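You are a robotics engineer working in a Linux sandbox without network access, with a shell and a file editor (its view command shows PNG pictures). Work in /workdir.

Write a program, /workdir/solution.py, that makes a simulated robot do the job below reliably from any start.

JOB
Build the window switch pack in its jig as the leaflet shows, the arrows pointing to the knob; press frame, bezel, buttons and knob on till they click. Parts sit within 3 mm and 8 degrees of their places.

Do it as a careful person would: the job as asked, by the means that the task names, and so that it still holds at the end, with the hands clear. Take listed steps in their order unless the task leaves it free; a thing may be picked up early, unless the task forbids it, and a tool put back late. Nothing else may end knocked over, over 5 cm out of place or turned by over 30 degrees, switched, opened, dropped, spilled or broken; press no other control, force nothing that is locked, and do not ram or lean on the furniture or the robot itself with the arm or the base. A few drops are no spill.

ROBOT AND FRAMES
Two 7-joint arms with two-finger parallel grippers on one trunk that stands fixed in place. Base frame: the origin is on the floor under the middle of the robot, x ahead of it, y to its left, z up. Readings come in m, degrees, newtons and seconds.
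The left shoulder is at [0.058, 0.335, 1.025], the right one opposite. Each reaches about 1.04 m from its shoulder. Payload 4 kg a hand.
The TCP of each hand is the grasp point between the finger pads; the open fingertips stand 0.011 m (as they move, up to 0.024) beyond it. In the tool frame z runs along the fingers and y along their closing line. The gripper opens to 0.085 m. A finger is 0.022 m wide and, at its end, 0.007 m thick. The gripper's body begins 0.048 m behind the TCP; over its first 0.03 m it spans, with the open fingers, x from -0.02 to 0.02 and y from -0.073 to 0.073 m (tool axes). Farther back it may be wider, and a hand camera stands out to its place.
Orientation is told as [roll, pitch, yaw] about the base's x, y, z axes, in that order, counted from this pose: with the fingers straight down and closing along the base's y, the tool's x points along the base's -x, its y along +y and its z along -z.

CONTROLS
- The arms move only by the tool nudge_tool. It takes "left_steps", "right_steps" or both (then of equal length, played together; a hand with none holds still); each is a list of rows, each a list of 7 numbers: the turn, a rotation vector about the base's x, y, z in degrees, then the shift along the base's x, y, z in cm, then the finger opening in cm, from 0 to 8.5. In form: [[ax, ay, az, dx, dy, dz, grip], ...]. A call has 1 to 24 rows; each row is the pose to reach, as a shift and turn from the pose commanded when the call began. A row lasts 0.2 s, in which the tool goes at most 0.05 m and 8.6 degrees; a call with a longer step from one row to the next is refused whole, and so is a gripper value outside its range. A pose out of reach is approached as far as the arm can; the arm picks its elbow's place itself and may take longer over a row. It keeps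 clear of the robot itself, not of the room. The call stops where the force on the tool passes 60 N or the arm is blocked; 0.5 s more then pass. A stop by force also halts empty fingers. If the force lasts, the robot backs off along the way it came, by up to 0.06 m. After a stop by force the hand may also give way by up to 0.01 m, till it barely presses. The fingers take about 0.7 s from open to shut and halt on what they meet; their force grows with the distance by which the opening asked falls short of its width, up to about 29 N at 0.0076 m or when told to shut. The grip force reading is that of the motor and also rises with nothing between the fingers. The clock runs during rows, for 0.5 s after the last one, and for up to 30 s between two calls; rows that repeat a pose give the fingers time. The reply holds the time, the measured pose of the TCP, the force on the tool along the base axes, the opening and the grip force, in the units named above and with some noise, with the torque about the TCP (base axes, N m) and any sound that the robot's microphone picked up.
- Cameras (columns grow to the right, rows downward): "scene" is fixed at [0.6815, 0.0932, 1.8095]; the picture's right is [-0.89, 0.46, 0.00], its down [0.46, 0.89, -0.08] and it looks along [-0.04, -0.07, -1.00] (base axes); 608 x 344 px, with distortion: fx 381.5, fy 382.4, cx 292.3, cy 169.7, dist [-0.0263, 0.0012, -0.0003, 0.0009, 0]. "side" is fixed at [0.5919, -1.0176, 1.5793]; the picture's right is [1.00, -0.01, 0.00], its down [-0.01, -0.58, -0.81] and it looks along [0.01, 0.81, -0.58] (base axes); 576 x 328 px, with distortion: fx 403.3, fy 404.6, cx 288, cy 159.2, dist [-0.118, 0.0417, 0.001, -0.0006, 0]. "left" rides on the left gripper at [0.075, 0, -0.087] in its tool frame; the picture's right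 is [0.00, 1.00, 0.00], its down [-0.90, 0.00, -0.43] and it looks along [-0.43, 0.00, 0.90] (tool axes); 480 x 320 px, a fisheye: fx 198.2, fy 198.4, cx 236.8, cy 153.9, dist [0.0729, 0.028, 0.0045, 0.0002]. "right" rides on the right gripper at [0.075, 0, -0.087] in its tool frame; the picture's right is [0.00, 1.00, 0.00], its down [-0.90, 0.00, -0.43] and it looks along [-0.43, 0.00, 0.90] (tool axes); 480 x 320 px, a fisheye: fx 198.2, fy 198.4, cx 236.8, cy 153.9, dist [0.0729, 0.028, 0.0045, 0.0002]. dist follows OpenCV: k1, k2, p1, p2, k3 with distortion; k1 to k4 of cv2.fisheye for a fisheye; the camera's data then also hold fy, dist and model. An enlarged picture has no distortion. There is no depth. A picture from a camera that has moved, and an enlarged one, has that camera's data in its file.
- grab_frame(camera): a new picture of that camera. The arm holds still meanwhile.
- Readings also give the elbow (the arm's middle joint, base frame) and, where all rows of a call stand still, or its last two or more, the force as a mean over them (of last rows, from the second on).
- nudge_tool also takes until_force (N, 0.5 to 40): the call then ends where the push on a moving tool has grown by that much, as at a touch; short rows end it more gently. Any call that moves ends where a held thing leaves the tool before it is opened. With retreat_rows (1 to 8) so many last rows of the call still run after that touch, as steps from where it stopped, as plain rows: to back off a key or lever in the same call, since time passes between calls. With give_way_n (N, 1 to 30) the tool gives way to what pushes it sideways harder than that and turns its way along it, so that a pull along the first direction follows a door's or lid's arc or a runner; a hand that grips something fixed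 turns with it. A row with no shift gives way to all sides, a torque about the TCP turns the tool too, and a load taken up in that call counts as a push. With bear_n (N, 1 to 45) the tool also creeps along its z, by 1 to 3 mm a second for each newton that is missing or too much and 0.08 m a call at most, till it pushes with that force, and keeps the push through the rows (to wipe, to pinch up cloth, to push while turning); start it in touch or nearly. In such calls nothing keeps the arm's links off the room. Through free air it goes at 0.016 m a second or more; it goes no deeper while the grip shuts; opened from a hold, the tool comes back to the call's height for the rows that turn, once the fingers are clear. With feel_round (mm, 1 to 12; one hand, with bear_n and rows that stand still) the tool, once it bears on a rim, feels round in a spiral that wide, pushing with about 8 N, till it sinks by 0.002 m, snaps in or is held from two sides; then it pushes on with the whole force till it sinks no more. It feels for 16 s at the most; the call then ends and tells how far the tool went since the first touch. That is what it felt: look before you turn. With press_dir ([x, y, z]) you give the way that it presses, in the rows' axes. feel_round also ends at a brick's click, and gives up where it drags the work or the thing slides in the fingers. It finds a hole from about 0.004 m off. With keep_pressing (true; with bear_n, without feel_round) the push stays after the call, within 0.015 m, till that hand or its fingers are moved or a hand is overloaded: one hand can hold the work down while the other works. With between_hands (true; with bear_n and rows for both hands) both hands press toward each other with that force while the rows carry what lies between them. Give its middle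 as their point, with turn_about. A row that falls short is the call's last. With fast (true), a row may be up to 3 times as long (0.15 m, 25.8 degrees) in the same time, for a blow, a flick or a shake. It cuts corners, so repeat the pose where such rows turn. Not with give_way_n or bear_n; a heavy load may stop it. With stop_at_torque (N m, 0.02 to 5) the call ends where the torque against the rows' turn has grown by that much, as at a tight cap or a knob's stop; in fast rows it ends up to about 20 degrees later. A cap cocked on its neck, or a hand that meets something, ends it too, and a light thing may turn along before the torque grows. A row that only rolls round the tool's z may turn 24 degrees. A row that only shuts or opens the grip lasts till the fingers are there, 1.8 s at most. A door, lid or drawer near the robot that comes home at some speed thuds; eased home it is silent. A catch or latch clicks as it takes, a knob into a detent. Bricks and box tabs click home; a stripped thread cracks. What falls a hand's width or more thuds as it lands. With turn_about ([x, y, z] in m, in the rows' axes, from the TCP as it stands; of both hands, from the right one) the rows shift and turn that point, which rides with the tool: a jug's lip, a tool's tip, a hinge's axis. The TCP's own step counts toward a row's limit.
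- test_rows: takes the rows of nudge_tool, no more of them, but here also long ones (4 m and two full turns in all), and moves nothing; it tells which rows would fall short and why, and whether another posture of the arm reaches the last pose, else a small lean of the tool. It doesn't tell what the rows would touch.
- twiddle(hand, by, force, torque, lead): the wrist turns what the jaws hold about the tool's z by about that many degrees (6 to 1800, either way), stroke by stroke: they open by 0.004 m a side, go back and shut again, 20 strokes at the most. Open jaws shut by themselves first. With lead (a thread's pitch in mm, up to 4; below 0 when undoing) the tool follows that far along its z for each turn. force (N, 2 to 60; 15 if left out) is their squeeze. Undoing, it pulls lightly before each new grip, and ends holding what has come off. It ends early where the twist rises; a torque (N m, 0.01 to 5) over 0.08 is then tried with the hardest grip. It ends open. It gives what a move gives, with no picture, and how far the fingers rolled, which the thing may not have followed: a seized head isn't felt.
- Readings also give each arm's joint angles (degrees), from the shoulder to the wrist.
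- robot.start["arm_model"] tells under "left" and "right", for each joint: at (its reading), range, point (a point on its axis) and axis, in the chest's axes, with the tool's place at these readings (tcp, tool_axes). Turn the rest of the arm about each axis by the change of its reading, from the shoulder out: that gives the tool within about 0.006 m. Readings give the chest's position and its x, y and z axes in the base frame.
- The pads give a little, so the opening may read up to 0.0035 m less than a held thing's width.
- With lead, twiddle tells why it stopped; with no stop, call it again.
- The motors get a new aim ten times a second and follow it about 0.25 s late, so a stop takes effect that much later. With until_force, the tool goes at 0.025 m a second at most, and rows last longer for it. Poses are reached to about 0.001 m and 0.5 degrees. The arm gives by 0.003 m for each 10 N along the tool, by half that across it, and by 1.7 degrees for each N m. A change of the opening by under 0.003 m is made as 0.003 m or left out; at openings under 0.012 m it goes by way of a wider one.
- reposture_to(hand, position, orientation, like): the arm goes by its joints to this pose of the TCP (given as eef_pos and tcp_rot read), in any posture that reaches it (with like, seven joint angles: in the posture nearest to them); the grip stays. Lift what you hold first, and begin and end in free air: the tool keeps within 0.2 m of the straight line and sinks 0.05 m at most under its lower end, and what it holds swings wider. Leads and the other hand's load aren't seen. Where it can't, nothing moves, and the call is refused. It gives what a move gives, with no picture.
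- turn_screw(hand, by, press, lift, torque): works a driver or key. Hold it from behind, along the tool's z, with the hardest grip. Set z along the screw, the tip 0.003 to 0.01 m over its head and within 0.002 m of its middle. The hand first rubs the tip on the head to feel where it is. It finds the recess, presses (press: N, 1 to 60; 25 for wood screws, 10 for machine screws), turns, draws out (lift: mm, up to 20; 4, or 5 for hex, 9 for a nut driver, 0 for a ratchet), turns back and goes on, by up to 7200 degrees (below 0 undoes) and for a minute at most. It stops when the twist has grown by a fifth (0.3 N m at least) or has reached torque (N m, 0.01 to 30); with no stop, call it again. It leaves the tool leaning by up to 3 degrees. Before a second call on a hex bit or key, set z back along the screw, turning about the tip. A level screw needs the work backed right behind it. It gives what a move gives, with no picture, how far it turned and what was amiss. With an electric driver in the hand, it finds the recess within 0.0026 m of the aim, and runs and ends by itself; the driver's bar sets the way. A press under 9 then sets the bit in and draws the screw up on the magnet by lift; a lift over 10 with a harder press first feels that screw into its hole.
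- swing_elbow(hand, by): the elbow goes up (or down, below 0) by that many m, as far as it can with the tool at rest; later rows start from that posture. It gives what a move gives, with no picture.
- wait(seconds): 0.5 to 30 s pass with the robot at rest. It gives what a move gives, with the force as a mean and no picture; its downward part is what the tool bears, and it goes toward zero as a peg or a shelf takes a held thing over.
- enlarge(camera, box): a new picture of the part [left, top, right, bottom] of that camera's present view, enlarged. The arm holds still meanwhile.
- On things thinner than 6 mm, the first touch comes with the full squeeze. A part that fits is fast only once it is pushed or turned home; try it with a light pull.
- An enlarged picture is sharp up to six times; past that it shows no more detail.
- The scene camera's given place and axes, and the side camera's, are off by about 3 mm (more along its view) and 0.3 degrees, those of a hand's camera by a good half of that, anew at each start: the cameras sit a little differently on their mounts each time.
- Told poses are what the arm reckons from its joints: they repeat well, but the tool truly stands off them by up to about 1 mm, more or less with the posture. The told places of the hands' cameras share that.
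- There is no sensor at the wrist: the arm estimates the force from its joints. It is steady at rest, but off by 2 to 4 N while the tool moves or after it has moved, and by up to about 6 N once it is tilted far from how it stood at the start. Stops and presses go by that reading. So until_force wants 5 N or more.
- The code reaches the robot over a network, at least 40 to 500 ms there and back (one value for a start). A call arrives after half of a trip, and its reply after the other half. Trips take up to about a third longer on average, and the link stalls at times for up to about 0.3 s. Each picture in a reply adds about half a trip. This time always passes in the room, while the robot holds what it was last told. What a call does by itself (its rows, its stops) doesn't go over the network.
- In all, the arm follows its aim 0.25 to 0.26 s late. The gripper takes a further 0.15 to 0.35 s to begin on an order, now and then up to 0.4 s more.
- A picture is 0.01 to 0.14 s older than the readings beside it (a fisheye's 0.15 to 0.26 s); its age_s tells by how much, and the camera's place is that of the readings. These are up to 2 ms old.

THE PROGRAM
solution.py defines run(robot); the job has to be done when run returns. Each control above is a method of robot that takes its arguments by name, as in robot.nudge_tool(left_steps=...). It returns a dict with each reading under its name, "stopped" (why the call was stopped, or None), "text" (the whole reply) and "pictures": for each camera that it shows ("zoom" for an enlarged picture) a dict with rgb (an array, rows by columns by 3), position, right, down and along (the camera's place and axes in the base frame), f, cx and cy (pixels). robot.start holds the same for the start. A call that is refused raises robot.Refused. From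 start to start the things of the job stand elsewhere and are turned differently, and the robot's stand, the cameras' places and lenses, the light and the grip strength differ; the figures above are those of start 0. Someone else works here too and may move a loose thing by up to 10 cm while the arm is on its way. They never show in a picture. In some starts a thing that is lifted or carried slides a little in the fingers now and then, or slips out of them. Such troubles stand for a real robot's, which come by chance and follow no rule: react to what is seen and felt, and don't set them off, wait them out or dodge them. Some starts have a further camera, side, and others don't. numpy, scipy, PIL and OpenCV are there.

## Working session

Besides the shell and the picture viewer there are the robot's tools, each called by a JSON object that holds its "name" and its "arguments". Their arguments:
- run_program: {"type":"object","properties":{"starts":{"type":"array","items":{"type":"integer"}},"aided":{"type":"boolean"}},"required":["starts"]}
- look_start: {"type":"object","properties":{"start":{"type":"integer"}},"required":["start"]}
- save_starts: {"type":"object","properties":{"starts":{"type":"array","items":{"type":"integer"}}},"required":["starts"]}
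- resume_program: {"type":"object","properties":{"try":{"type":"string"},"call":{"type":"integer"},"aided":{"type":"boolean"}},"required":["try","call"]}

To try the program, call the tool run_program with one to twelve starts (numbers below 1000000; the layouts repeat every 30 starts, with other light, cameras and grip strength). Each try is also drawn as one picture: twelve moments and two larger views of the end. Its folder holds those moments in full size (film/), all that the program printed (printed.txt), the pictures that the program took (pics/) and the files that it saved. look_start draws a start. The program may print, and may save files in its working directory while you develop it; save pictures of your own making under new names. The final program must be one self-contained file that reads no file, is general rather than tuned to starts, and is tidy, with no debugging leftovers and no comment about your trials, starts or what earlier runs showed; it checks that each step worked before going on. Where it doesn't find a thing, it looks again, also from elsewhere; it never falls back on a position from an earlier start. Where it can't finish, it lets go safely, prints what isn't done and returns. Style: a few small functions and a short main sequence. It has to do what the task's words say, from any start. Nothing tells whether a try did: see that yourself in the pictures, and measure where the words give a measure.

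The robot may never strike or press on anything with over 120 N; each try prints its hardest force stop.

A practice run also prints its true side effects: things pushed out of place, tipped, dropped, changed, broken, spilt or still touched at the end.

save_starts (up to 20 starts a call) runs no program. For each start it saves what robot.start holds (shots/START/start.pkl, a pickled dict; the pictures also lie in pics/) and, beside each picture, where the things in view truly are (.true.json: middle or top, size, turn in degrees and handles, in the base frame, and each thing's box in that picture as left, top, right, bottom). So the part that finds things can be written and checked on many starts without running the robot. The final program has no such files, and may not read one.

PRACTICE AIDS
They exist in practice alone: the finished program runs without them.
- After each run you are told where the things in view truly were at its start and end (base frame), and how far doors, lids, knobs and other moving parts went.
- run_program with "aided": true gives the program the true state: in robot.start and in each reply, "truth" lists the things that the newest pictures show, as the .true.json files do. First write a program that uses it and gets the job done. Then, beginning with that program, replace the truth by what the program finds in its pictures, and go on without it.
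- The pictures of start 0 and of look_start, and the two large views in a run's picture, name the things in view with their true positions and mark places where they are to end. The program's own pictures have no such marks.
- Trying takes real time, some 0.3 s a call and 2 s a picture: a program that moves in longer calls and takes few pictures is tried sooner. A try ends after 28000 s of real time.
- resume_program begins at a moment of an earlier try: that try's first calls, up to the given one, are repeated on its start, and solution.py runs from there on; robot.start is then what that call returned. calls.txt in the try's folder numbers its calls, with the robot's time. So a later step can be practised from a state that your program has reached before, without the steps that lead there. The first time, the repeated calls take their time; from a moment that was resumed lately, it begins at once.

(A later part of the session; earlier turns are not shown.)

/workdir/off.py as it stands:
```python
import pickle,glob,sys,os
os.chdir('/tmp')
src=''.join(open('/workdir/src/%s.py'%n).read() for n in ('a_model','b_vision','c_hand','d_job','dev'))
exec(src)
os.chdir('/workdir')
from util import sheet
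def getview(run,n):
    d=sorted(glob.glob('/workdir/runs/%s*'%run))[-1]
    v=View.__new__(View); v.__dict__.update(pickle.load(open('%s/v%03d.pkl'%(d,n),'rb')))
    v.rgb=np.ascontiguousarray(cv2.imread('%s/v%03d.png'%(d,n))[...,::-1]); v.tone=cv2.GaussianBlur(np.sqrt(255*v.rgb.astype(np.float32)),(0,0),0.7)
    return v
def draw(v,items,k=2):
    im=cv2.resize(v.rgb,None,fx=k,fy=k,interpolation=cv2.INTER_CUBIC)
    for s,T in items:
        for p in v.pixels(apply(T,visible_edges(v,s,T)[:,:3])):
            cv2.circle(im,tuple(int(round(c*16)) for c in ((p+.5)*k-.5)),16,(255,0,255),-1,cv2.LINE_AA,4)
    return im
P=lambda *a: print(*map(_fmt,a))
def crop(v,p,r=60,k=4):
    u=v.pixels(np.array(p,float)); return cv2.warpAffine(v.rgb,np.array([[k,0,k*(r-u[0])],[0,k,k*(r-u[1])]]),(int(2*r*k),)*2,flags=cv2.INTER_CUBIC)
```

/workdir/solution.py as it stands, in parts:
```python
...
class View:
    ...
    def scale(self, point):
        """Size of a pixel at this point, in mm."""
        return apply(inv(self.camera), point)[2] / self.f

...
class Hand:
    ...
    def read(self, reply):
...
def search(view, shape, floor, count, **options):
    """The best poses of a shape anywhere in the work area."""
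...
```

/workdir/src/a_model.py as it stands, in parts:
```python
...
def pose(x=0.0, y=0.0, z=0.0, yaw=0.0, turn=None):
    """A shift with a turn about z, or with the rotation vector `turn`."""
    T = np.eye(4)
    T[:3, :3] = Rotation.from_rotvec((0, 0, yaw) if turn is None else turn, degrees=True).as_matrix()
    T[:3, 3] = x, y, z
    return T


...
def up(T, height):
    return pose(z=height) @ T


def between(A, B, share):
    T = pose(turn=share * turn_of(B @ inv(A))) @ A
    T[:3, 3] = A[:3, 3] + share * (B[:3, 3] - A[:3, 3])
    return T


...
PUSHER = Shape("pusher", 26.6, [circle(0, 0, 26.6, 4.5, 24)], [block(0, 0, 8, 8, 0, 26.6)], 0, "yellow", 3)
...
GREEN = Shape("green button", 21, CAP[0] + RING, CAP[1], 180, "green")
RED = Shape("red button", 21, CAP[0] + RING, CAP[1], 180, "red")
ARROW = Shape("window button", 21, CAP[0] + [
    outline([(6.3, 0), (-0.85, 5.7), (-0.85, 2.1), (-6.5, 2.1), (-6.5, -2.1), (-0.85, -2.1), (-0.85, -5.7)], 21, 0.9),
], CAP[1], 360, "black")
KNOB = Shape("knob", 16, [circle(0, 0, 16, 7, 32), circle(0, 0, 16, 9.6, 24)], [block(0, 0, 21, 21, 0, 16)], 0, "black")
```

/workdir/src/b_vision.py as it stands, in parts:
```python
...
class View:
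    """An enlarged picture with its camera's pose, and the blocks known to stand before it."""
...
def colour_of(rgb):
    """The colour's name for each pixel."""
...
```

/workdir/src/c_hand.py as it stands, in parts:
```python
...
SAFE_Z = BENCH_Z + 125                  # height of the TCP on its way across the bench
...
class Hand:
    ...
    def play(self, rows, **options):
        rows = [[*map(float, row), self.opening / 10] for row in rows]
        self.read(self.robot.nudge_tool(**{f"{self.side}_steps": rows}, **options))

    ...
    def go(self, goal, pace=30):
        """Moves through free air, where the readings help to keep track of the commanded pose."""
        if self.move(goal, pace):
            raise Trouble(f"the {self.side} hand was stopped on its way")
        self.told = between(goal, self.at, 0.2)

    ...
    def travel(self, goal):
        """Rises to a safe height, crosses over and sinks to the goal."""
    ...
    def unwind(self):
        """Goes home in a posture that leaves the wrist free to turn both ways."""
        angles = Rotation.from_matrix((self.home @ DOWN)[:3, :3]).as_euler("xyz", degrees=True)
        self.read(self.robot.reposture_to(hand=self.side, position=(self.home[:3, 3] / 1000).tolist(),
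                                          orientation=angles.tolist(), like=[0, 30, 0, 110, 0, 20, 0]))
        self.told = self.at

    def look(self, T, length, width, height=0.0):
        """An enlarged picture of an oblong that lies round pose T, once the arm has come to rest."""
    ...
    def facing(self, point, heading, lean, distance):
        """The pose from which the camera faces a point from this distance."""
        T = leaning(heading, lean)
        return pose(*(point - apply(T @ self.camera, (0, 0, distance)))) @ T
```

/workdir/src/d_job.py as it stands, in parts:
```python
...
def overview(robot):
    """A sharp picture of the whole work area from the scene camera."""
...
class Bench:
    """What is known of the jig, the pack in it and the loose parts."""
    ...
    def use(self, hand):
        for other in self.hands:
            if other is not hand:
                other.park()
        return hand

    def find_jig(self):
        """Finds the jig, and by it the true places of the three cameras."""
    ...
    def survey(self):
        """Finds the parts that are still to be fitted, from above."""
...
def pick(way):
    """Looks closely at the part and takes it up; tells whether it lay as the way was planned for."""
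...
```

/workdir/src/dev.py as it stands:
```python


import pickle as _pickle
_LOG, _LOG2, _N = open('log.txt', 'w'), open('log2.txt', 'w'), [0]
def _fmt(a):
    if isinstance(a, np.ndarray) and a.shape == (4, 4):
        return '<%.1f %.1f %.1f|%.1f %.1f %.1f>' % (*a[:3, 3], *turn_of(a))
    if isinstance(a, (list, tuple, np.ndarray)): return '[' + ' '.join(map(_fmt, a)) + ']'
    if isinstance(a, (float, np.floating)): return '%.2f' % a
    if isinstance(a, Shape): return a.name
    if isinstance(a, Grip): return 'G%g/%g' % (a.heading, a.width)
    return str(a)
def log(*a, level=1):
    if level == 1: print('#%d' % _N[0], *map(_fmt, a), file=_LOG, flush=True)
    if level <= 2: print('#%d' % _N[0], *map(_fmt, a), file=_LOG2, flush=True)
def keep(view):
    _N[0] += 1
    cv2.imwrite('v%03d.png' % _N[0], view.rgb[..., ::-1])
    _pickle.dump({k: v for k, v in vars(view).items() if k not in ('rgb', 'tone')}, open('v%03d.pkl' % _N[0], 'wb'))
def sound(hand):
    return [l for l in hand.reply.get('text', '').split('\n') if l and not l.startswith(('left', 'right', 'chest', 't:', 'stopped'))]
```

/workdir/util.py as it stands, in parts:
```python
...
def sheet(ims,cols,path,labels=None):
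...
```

View /workdir/my/d.png

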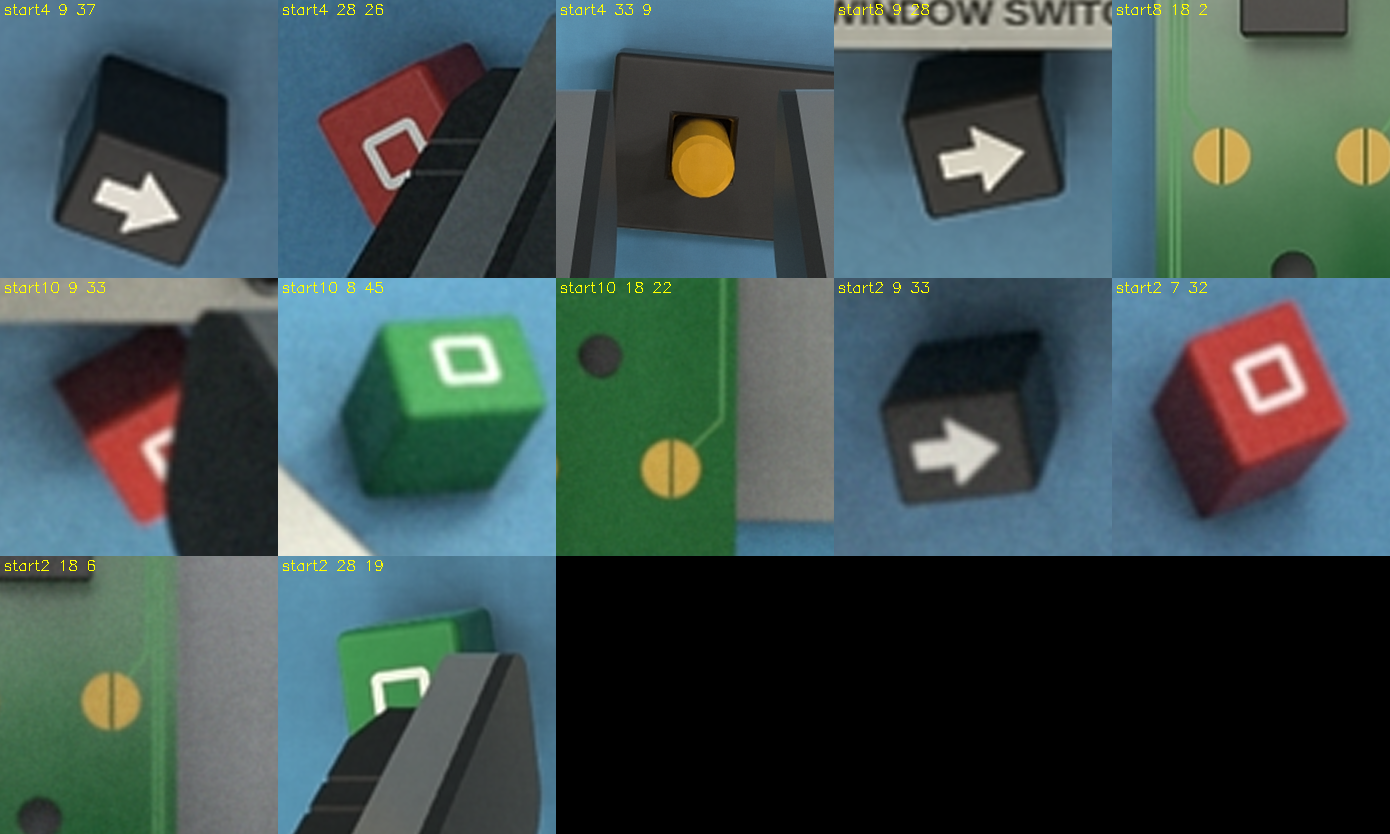

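```bash
cd /workdir && cp solution.py sol_017.py && cat > src/exp1.py <<'E'

def run(robot):
    import json
    rng = np.random.default_rng(int(1e4 * abs(robot.start['left_eef_pos'][0])))
    bench = Bench(robot)
    for hand in bench.hands:
        hand.unwind()
    bench.find_jig()
    bench.survey()
    for shape in [PUSHER, PUSHER, PUSHER, GREEN, RED, ARROW, ARROW, ARROW, KNOB]:
        try:
            part = [p for p in bench.loose if p.shape is shape][0]
            ways = bench.ways(part, part.at)
            if not ways: continue
            way = ways[0]
            hand = bench.use(way.hand)
            hand.opening = way.grip.width + way.grip.spare
            if not pick(way): continue
            hand.go(up(hand.told, SAFE_Z - hand.told[2, 3]))
            goal = pose(*(rng.uniform((590, -120), (700, 130)) - hand.told[:2, 3])) @ hand.told
            hand.go(between(hand.told, goal, 0.5))
            hand.opening += 0
            d = (goal - hand.told)[:3, 3]
            d = d / np.linalg.norm(d) * 25
            hand.play([np.r_[0, 0, 0, d * k / 10] for k in range(1, 5)])
            hand.told = pose(*4 * d) @ hand.told
            log('dropped', shape, hand.told, hand.reply['stopped'])
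            bench.loose.remove(part)
        except Trouble as t:
            log('TROUBLE', t)
    bench.use(None)
    v = View(overview(robot), bench.mount); keep(v)
    log('jig', bench.jig)
    truth = robot.grab_frame(camera='scene')['truth']
    json.dump(truth, open('truth.json', 'w'), default=lambda o: np.asarray(o).tolist())
    found = []
    for colour in ('yellow', 'green', 'red', 'black'):
        mask = cv2.morphologyEx(np.uint8((colour_of(v.rgb) == colour) & (colour_of(bench.view.rgb) != colour)), cv2.MORPH_OPEN, np.ones((6, 6)))
        n, _, stats, centres = cv2.connectedComponentsWithStats(mask)
        for s, c in zip(stats[1:], centres[1:]):
            ray = v.camera[:3, :3] @ np.r_[(c - v.centre) / v.f, 1]
            p = v.camera[:3, 3] + ray * (bench.floor + 10 - v.camera[2, 3]) / ray[2]
            log('blob', colour, s[4], p)
            if s[4] > 100 and 480 < p[0] < 900 and abs(p[1]) < 400: found.append((colour, p))
    for colour, p in found[:11]:
        hand = bench.use(bench.hands[int(p[1] > 0)])
        hand.opening = 85
        for heading in (0, -70, 60):
            goals = [hand.facing(p, heading * hand.sign, lean, 190) for lean in (30, 45, 60)]
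            for g in list(filter(hand.reaches, goals))[:1]:
                hand.travel(g)
                hand.look(pose(*p), 70, 70)
                log('view', colour, p, heading)
    bench.use(None)
E
cat src/a_model.py src/b_vision.py src/c_hand.py src/d_job.py src/dev.py src/exp1.py > solution.py
sed -i 's/hand.opening += 0/hand.opening = min(85, hand.opening + 25)/' solution.py
```

```text
(no output)
```

{"name": "run_program", "arguments": {"starts": [2,4,5,8], "aided": true}}

```text
start 2: the program ran to its end; ended at 577 s after 321 calls; force stops 0; side effects: none; picture: runs/018_start2/film.png
truly, at the start (base frame, m): black base shell middle [0.818, 0.255, 0.734], turned -92.0 degrees; green circuit board middle [0.747, 0.303, 0.74], turned -83.0 degrees; grey keypad middle [0.667, 0.294, 0.737], turned -83.0 degrees; yellow pusher middle [0.571, 0.348, 0.736], turned -97.0 degrees; yellow pusher middle [0.567, 0.318, 0.736], turned -97.0 degrees; yellow pusher middle [0.563, 0.289, 0.736], turned -97.0 degrees; yellow pusher middle [0.559, 0.259, 0.736], turned -97.0 degrees; yellow pusher middle [0.556, 0.229, 0.736], turned -97.0 degrees; yellow pusher middle [0.552, 0.199, 0.736], turned -97.0 degrees; white guide frame middle [0.674, -0.198, 0.741], turned -81.0 degrees; silver bezel middle [0.845, -0.171, 0.726], turned -67.0 degrees; red lock button middle [0.65, -0.068, 0.73], turned -58.0 degrees; green unlock button middle [0.609, -0.21, 0.73], turned -74.0 degrees; black window button middle [0.623, 0.146, 0.73], turned -75.0 degrees; black window button middle [0.647, 0.1, 0.73], turned -82.0 degrees; black window button middle [0.657, -0.02, 0.73], turned -123.0 degrees
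truly, at the end (base frame, m): black base shell middle [0.818, 0.255, 0.734], turned -92.0 degrees; green circuit board middle [0.747, 0.303, 0.74], turned -83.0 degrees; grey keypad middle [0.667, 0.294, 0.737], turned -83.0 degrees; yellow pusher middle [0.644, 0.043, 0.725], turned 29.0 degrees; yellow pusher middle [0.567, 0.318, 0.736], turned -98.0 degrees; yellow pusher middle [0.563, 0.289, 0.736], turned -98.0 degrees; yellow pusher middle [0.587, 0.108, 0.725], turned -72.0 degrees; yellow pusher middle [0.698, 0.216, 0.725], turned 127.0 degrees; yellow pusher middle [0.551, 0.199, 0.736], turned -98.0 degrees; white guide frame middle [0.674, -0.198, 0.741], turned -81.0 degrees; silver bezel middle [0.845, -0.171, 0.726], turned -67.0 degrees; red lock button middle [0.603, -0.019, 0.73], turned -63.0 degrees; green unlock button middle [0.605, -0.103, 0.73], turned 37.0 degrees; black window button middle [0.614, 0.066, 0.73], turned -96.0 degrees; black window button middle [0.548, 0.005, 0.729], turned -77.0 degrees; black window button middle [0.624, -0.143, 0.731], turned -51.0 degrees

start 4: the program ran to its end; ended at 495 s after 313 calls; force stops 0; side effects: none; picture: runs/018_start4/film.png
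truly, at the start (base frame, m): black base shell middle [0.836, 0.237, 0.734], turned -90.0 degrees; green circuit board middle [0.73, 0.238, 0.74], turned -80.0 degrees; grey keypad middle [0.651, 0.226, 0.737], turned -80.0 degrees; yellow pusher middle [0.569, 0.344, 0.736], turned -95.0 degrees; yellow pusher middle [0.566, 0.314, 0.736], turned -95.0 degrees; yellow pusher middle [0.563, 0.284, 0.736], turned -95.0 degrees; yellow pusher middle [0.561, 0.254, 0.736], turned -95.0 degrees; yellow pusher middle [0.558, 0.224, 0.736], turned -95.0 degrees; yellow pusher middle [0.555, 0.194, 0.736], turned -95.0 degrees; white guide frame middle [0.677, -0.147, 0.741], turned -103.0 degrees; silver bezel middle [0.82, -0.103, 0.726], turned -93.0 degrees; red lock button middle [0.592, -0.144, 0.73], turned -75.0 degrees; green unlock button middle [0.654, -0.257, 0.73], turned -124.0 degrees; black window button middle [0.561, 0.021, 0.73], turned -75.0 degrees; black window button middle [0.625, 0.014, 0.73], turned -90.0 degrees; black window button middle [0.61, 0.058, 0.73], turned -113.0 degrees
truly, at the end (base frame, m): black base shell middle [0.836, 0.237, 0.734], turned -90.0 degrees; green circuit board middle [0.73, 0.238, 0.74], turned -80.0 degrees; grey keypad middle [0.651, 0.226, 0.737], turned -80.0 degrees; yellow pusher middle [0.607, 0.09, 0.725], turned -117.0 degrees; yellow pusher middle [0.566, 0.314, 0.736], turned -95.0 degrees; yellow pusher middle [0.563, 0.284, 0.736], turned -95.0 degrees; yellow pusher middle [0.57, 0.161, 0.725], turned 0.0 degrees; yellow pusher middle [0.558, 0.224, 0.736], turned -95.0 degrees; yellow pusher middle [0.605, 0.132, 0.725], turned 175.0 degrees; white guide frame middle [0.678, -0.147, 0.741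], turned -103.0 degrees; silver bezel middle [0.82, -0.103, 0.726], turned -93.0 degrees; red lock button middle [0.575, -0.147, 0.73], turned -126.0 degrees; green unlock button middle [0.633, -0.155, 0.73], turned -145.0 degrees; black window button middle [0.561, 0.021, 0.73], turned -75.0 degrees; black window button middle [0.589, -0.064, 0.73], turned -97.0 degrees; black window button middle [0.654, 0.049, 0.73], turned 51.0 degrees

start 5: the program ran to its end; ended at 511 s after 327 calls; force stops 0; side effects: none; picture: runs/018_start5/film.png
truly, at the start (base frame, m): black base shell middle [0.865, 0.281, 0.734], turned -84.0 degrees; green circuit board middle [0.74, 0.252, 0.74], turned -92.0 degrees; grey keypad middle [0.66, 0.256, 0.737], turned -92.0 degrees; yellow pusher middle [0.551, 0.288, 0.736], turned -70.0 degrees; yellow pusher middle [0.561, 0.259, 0.736], turned -70.0 degrees; yellow pusher middle [0.571, 0.231, 0.736], turned -70.0 degrees; yellow pusher middle [0.581, 0.203, 0.736], turned -70.0 degrees; yellow pusher middle [0.591, 0.175, 0.736], turned -70.0 degrees; yellow pusher middle [0.601, 0.146, 0.736], turned -70.0 degrees; white guide frame middle [0.698, -0.174, 0.741], turned -92.0 degrees; silver bezel middle [0.81, -0.182, 0.726], turned -64.0 degrees; red lock button middle [0.546, -0.029, 0.73], turned -81.0 degrees; green unlock button middle [0.561, -0.091, 0.73], turned -69.0 degrees; black window button middle [0.666, -0.012, 0.73], turned -90.0 degrees; black window button middle [0.643, 0.055, 0.73], turned -90.0 degrees; black window button middle [0.576, 0.057, 0.73], turned -78.0 degrees
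truly, at the end (base frame, m): black base shell middle [0.865, 0.281, 0.734], turned -84.0 degrees; green circuit board middle [0.74, 0.252, 0.74], turned -92.0 degrees; grey keypad middle [0.66, 0.256, 0.737], turned -92.0 degrees; yellow pusher middle [0.625, 0.139, 0.725], turned -163.0 degrees; yellow pusher middle [0.561, 0.259, 0.736], turned -71.0 degrees; yellow pusher middle [0.599, 0.052, 0.725], turned -81.0 degrees; yellow pusher middle [0.581, 0.203, 0.736], turned -71.0 degrees; yellow pusher middle [0.58, 0.036, 0.725], turned -61.0 degrees; yellow pusher middle [0.601, 0.146, 0.736], turned -71.0 degrees; white guide frame middle [0.698, -0.174, 0.741], turned -92.0 degrees; silver bezel middle [0.81, -0.182, 0.726], turned -64.0 degrees; red lock button middle [0.641, -0.019, 0.73], turned -82.0 degrees; green unlock button middle [0.645, -0.088, 0.729], turned 17.0 degrees; black window button middle [0.666, 0.178, 0.733], turned 71.0 degrees; black window button middle [0.643, 0.055, 0.73], turned -90.0 degrees; black window button middle [0.663, 0.092, 0.73], turned -75.0 degrees

start 8: the program ran to its end; ended at 567 s after 333 calls; force stops 0; side effects: pack button on the floor; picture: runs/018_start8/film.png
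truly, at the start (base frame, m): black base shell middle [0.837, 0.255, 0.734], turned -89.0 degrees; green circuit board middle [0.754, 0.283, 0.74], turned -92.0 degrees; grey keypad middle [0.674, 0.287, 0.737], turned -92.0 degrees; yellow pusher middle [0.603, 0.289, 0.736], turned -85.0 degrees; yellow pusher middle [0.606, 0.259, 0.736], turned -85.0 degrees; yellow pusher middle [0.608, 0.23, 0.736], turned -85.0 degrees; yellow pusher middle [0.611, 0.2, 0.736], turned -85.0 degrees; yellow pusher middle [0.613, 0.17, 0.736], turned -85.0 degrees; yellow pusher middle [0.616, 0.14, 0.736], turned -85.0 degrees; white guide frame middle [0.7, -0.149, 0.741], turned -80.0 degrees; silver bezel middle [0.821, -0.106, 0.726], turned -81.0 degrees; red lock button middle [0.543, -0.156, 0.73], turned -88.0 degrees; green unlock button middle [0.552, -0.229, 0.73], turned -133.0 degrees; black window button middle [0.662, 0.055, 0.73], turned -78.0 degrees; black window button middle [0.654, -0.014, 0.73], turned -78.0 degrees; black window button middle [0.596, -0.011, 0.73], turned -83.0 degrees
truly, at the end (base frame, m): black base shell middle [0.837, 0.255, 0.734], turned -89.0 degrees; green circuit board middle [0.754, 0.283, 0.74], turned -92.0 degrees; grey keypad middle [0.674, 0.287, 0.737], turned -92.0 degrees; yellow pusher middle [0.622, 0.093, 0.733], turned -57.0 degrees; yellow pusher middle [0.606, 0.261, 0.736], turned -85.0 degrees; yellow pusher middle [0.595, 0.083, 0.725], turned -96.0 degrees; yellow pusher middle [0.662, 0.103, 0.725], turned 35.0 degrees; yellow pusher middle [0.613, 0.171, 0.736], turned -85.0 degrees; yellow pusher middle [0.616, 0.141, 0.736], turned -85.0 degrees; white guide frame middle [0.7, -0.149, 0.741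], turned -80.0 degrees; silver bezel middle [0.821, -0.106, 0.726], turned -81.0 degrees; red lock button middle [0.598, -0.071, 0.731], turned -166.0 degrees; green unlock button middle [0.616, -0.18, 0.73], turned -142.0 degrees; black window button middle [0.652, 0.031, 0.73], turned -77.0 degrees; black window button middle [0.654, -0.014, 0.73], turned -78.0 degrees; black window button middle [0.576, -0.655, 0.011], turned -18.0 degrees
```

```bash
cd /workdir && cp sol_017.py solution.py && python3 - <<'E'
exec(open('/workdir/off.py').read())
import re
for s in (2,4,5,8):
    run='018_start%d'%s
    L=open('runs/%s/log.txt'%run).read().split('\n')
    print(run); 
    for l in L:
        if 'TROUBLE' in l or ('blob' in l and int(l.split()[3])>60): print('  ',l[:100])
    ims=[];lab=[]
    for l in L:
        if ' view ' in l:
            n=int(l.split()[0][1:]); v=getview(run,n)
            p=[float(x) for x in re.search(r'\[(.*)\]',l).group(1).split()]
            r=24/v.scale(np.array(p)); ims.append(crop(v,p,r,86/r)[:170,:170]); lab.append('%d'%n)
    sheet(ims,9,'my/e%d.png'%s,lab)
a=[cv2.imread('my/e%d.png'%s) for s in (2,4)]; cv2.imwrite('my/d.png',np.vstack(a))
a=[cv2.imread('my/e%d.png'%s) for s in (5,8)]; cv2.imwrite('my/d2.png',np.vstack(a))
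E
```

```text
018_start2
   #16 TROUBLE the red button is no longer where it was
   #21 blob yellow 343 [640.00 43.62 728.59]
   #21 blob yellow 360 [694.77 215.91 728.59]
   #21 blob yellow 349 [584.47 108.23 728.59]
   #21 blob yellow 171 [431.78 517.81 728.59]
   #21 blob green 777 [602.71 -103.65 728.59]
   #21 blob green 333 [466.69 478.12 728.59]
   #21 blob green 874 [443.17 481.23 728.59]
   #21 blob red 432 [598.79 -17.97 728.59]
   #21 blob black 988 [626.36 -142.76 728.59]
   #21 blob black 1127 [617.24 53.94 728.59]
   #21 blob black 100 [620.90 71.07 728.59]
   #21 blob black 815 [545.69 5.94 728.59]
   #21 blob black 242 [556.50 230.19 728.59]
   #21 blob black 247 [560.58 260.15 728.59]
   #21 blob black 287 [572.67 350.02 728.59]
   #21 blob black 122 [434.27 506.66 728.59]
018_start4
   #16 TROUBLE the red button is no longer where it was
   #18 TROUBLE the window button is no longer where it was
   #19 TROUBLE the window button is no longer where it was
   #21 blob yellow 405 [606.76 93.04 729.72]
   #21 blob yellow 386 [604.20 134.51 729.72]
   #21 blob yellow 384 [569.56 163.15 729.72]
   #21 blob green 692 [629.98 -153.52 729.72]
   #21 blob green 2721 [391.38 447.95 729.72]
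   #21 blob red 460 [570.60 -146.37 729.72]
   #21 blob black 70 [644.66 -149.01 729.72]
   #21 blob black 526 [585.81 -58.81 729.72]
   #21 blob black 127 [592.00 -69.80 729.72]
   #21 blob black 878 [654.22 51.92 729.72]
   #21 blob black 184 [553.79 196.73 729.72]
   #21 blob black 194 [559.75 257.05 729.72]
   #21 blob black 220 [568.60 347.28 729.72]
   #21 blob black 1370 [417.38 487.80 729.72]
   #21 blob black 490 [422.39 529.78 729.72]
018_start5
   #19 TROUBLE the window button is no longer where it was
   #21 blob yellow 302 [623.83 138.52 730.09]
   #21 blob yellow 306 [598.21 52.18 730.09]
   #21 blob yellow 296 [579.94 36.10 730.09]
   #21 blob yellow 245 [443.28 500.58 730.09]
   #21 blob yellow 521 [381.85 511.28 730.09]
   #21 blob green 786 [646.57 -88.29 730.09]
   #21 blob green 2792 [425.03 484.34 730.09]
   #21 blob red 353 [639.15 -18.70 730.09]
   #21 blob black 506 [652.59 -399.79 730.09]
   #21 blob black 295 [671.90 92.54 730.09]
   #21 blob black 240 [658.76 89.22 730.09]
   #21 blob black 890 [665.29 178.71 730.09]
   #21 blob black 346 [566.07 -70.49 730.09]
   #21 blob black 66 [571.89 -81.03 730.09]
   #21 blob black 175 [591.48 174.26 730.09]
   #21 blob black 180 [570.86 231.26 730.09]
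   #21 blob black 201 [550.04 288.22 730.09]
   #21 blob black 251 [450.50 513.05 730.09]
   #21 blob black 232 [422.39 513.79 730.09]
018_start8
   #15 TROUBLE the green button is no longer where it was
   #21 blob yellow 474 [660.25 102.79 729.27]
   #21 blob yellow 139 [623.79 94.95 729.27]
   #21 blob yellow 476 [594.16 83.48 729.27]
   #21 blob green 994 [616.00 -179.90 729.27]
   #21 blob green 699 [469.89 -668.68 729.27]
   #21 blob green 3745 [442.24 -540.99 729.27]
   #21 blob green 866 [399.44 -583.33 729.27]
   #21 blob red 890 [598.66 -71.49 729.27]
   #21 blob black 784 [726.15 23.34 729.27]
   #21 blob black 852 [650.99 31.17 729.27]
   #21 blob black 317 [612.09 201.67 729.27]
   #21 blob black 330 [609.63 231.75 729.27]
   #21 blob black 351 [604.46 291.94 729.27]
   #21 blob black 627 [541.52 -98.10 729.27]
   #21 blob black 2472 [464.94 -629.15 729.27]
   #21 blob black 1622 [467.73 -575.93 729.27]
   #21 blob black 397 [432.53 -605.08 729.27]
```

View /workdir/my/d.png

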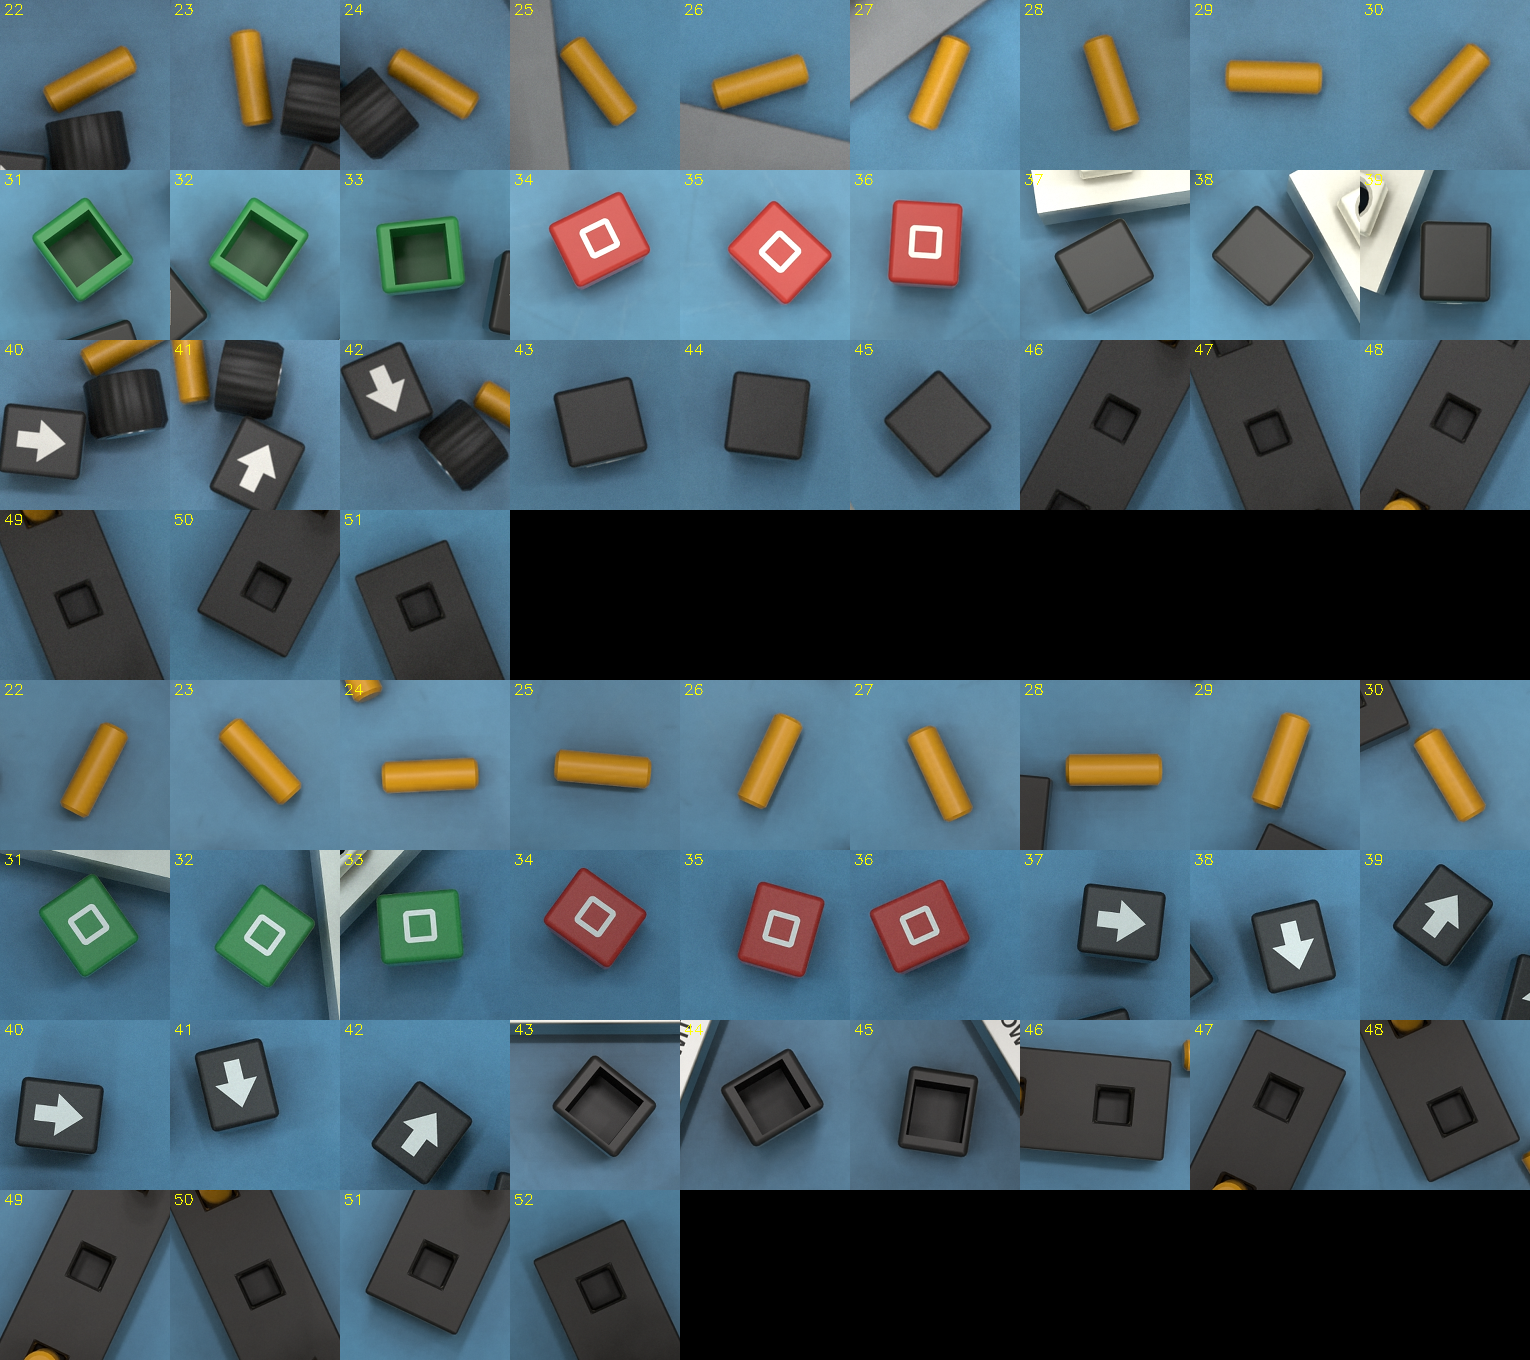

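View /workdir/my/d2.png

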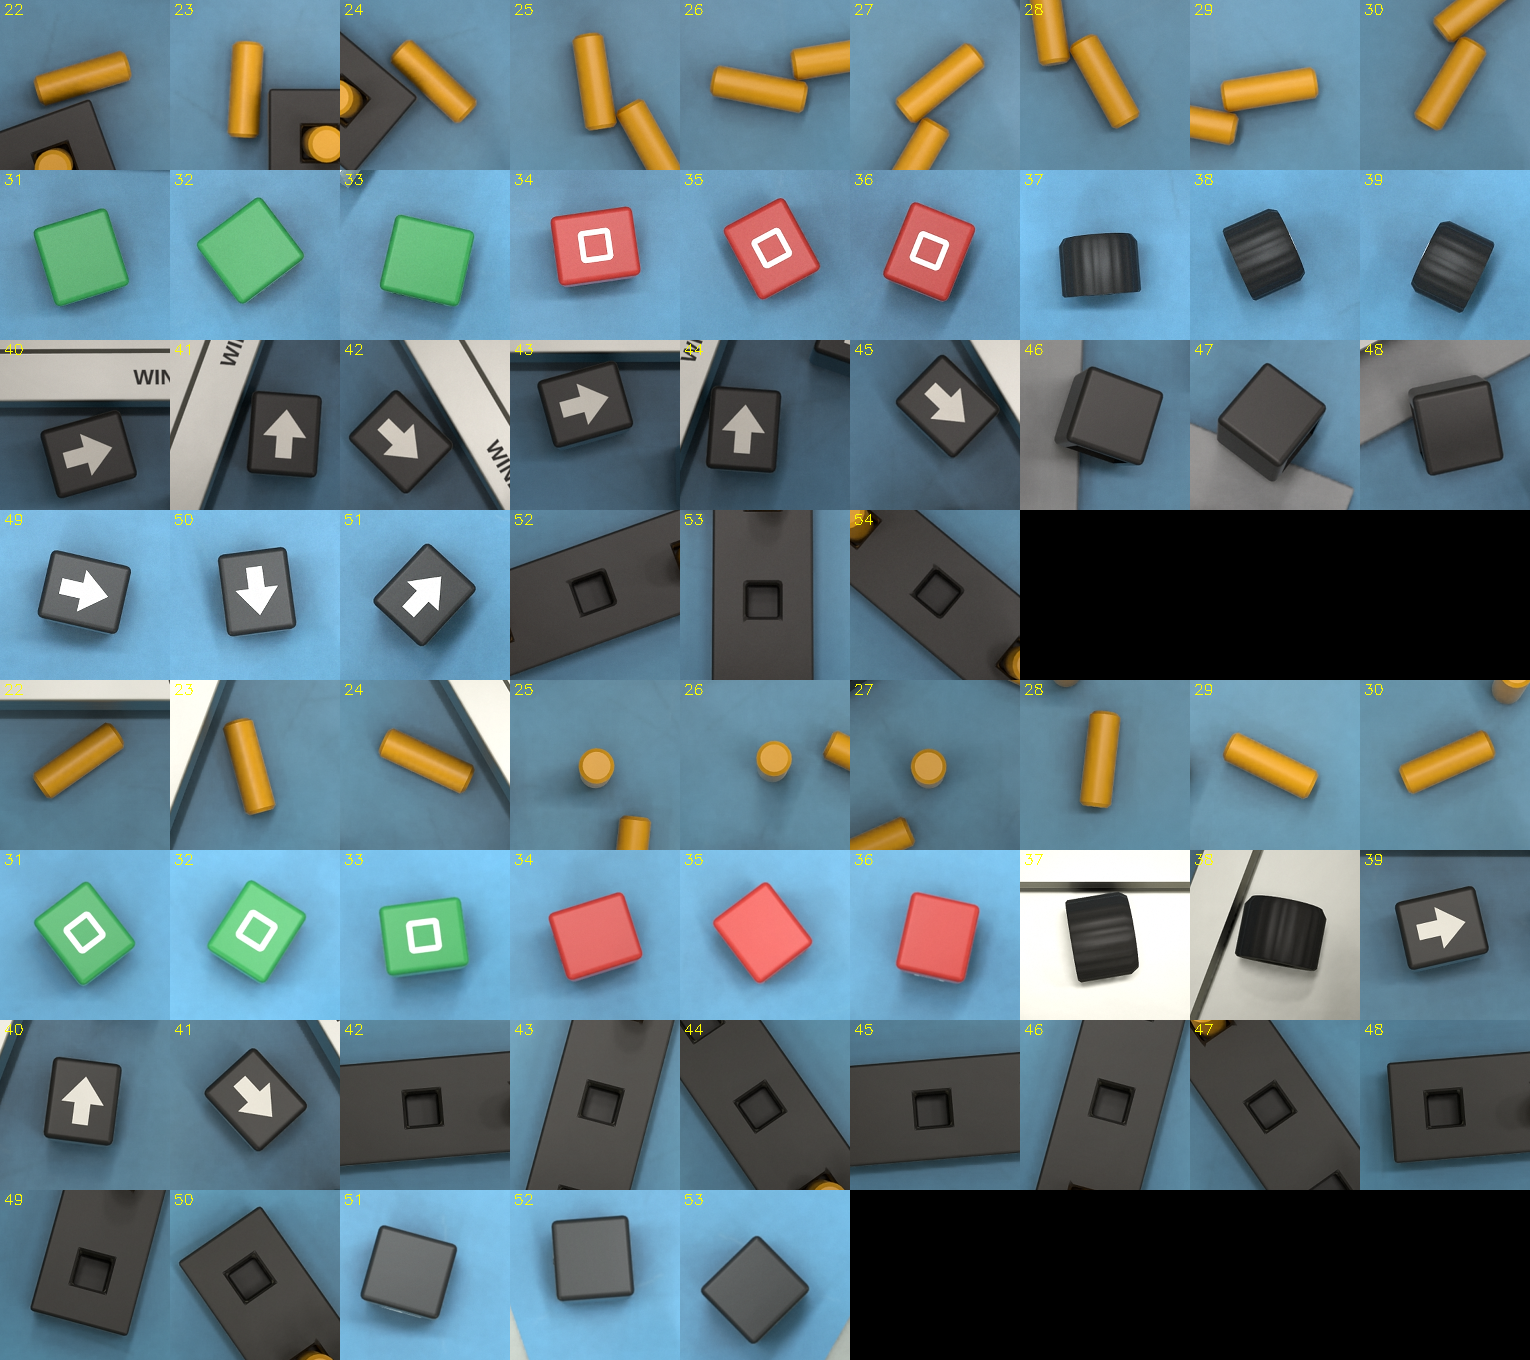

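```bash
cd /workdir && python3 - <<'E'
exec(open('/workdir/off.py').read())
import re
ims=[];lab=[]
for s,n in [(2,29),(4,28),(4,24),(5,37),(8,37),(2,44),(2,39),(2,33),(8,36),(5,31)]:
    run='018_start%d'%s
    l=[l for l in open('runs/%s/log.txt'%run) if l.startswith('#%d view'%n)][0]
    v=getview(run,n); p=np.array([float(x) for x in re.search(r'\[(.*)\]',l).group(1).split()])
    r=19/v.scale(p); ims.append(crop(v,p,r,152/r)[:300,:300]); lab.append('%d/%d 8px/mm'%(s,n))
sheet(ims,5,'my/d.png',lab)
import collections
S=collections.defaultdict(list)
for d in sorted(glob.glob('runs/01[67]*')):
    for l in open(d+'/log.txt'):
        if ' == ' in l: step=' '.join(l.split()[3:])
        if re.match(r'#\d+ put',l):
            S[step].append(float(re.split(r'[ |]',re.search(r'<([^>]*)>',l).group(1))[2]))
for k,v in S.items(): print(k,np.round(np.percentile(v,[0,5,25,50,75,95,100]),1), len(v))
E
```

```text
shell [-0.6 -0.5  0.1  0.2  0.6  1.   1.1] 12
circuit board [3.  3.1 3.8 4.  4.3 5.1 5.4] 12
keypad [3.2 3.3 3.6 3.8 4.6 5.1 5.4] 12
guide frame [ 1.1  1.2  1.4  1.9  6.6 11.8 12.6] 15
pusher [-0.5  0.2  0.6  1.   1.6 15.4 16.5] 72
bezel [-0.5 -0.2  0.3  1.1  1.3  5.1 10.4] 17
red button [-0.4 -0.1  0.3  0.4  0.5  0.7  0.7] 10
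window button [-1.4 -0.8  0.1  0.4  0.8  6.   7.5] 46
green button [-0.7 -0.6 -0.   0.2  0.4  4.8  7.4] 11
knob [1.9 1.9 2.1 2.3 2.4 2.5 2.5] 9
```

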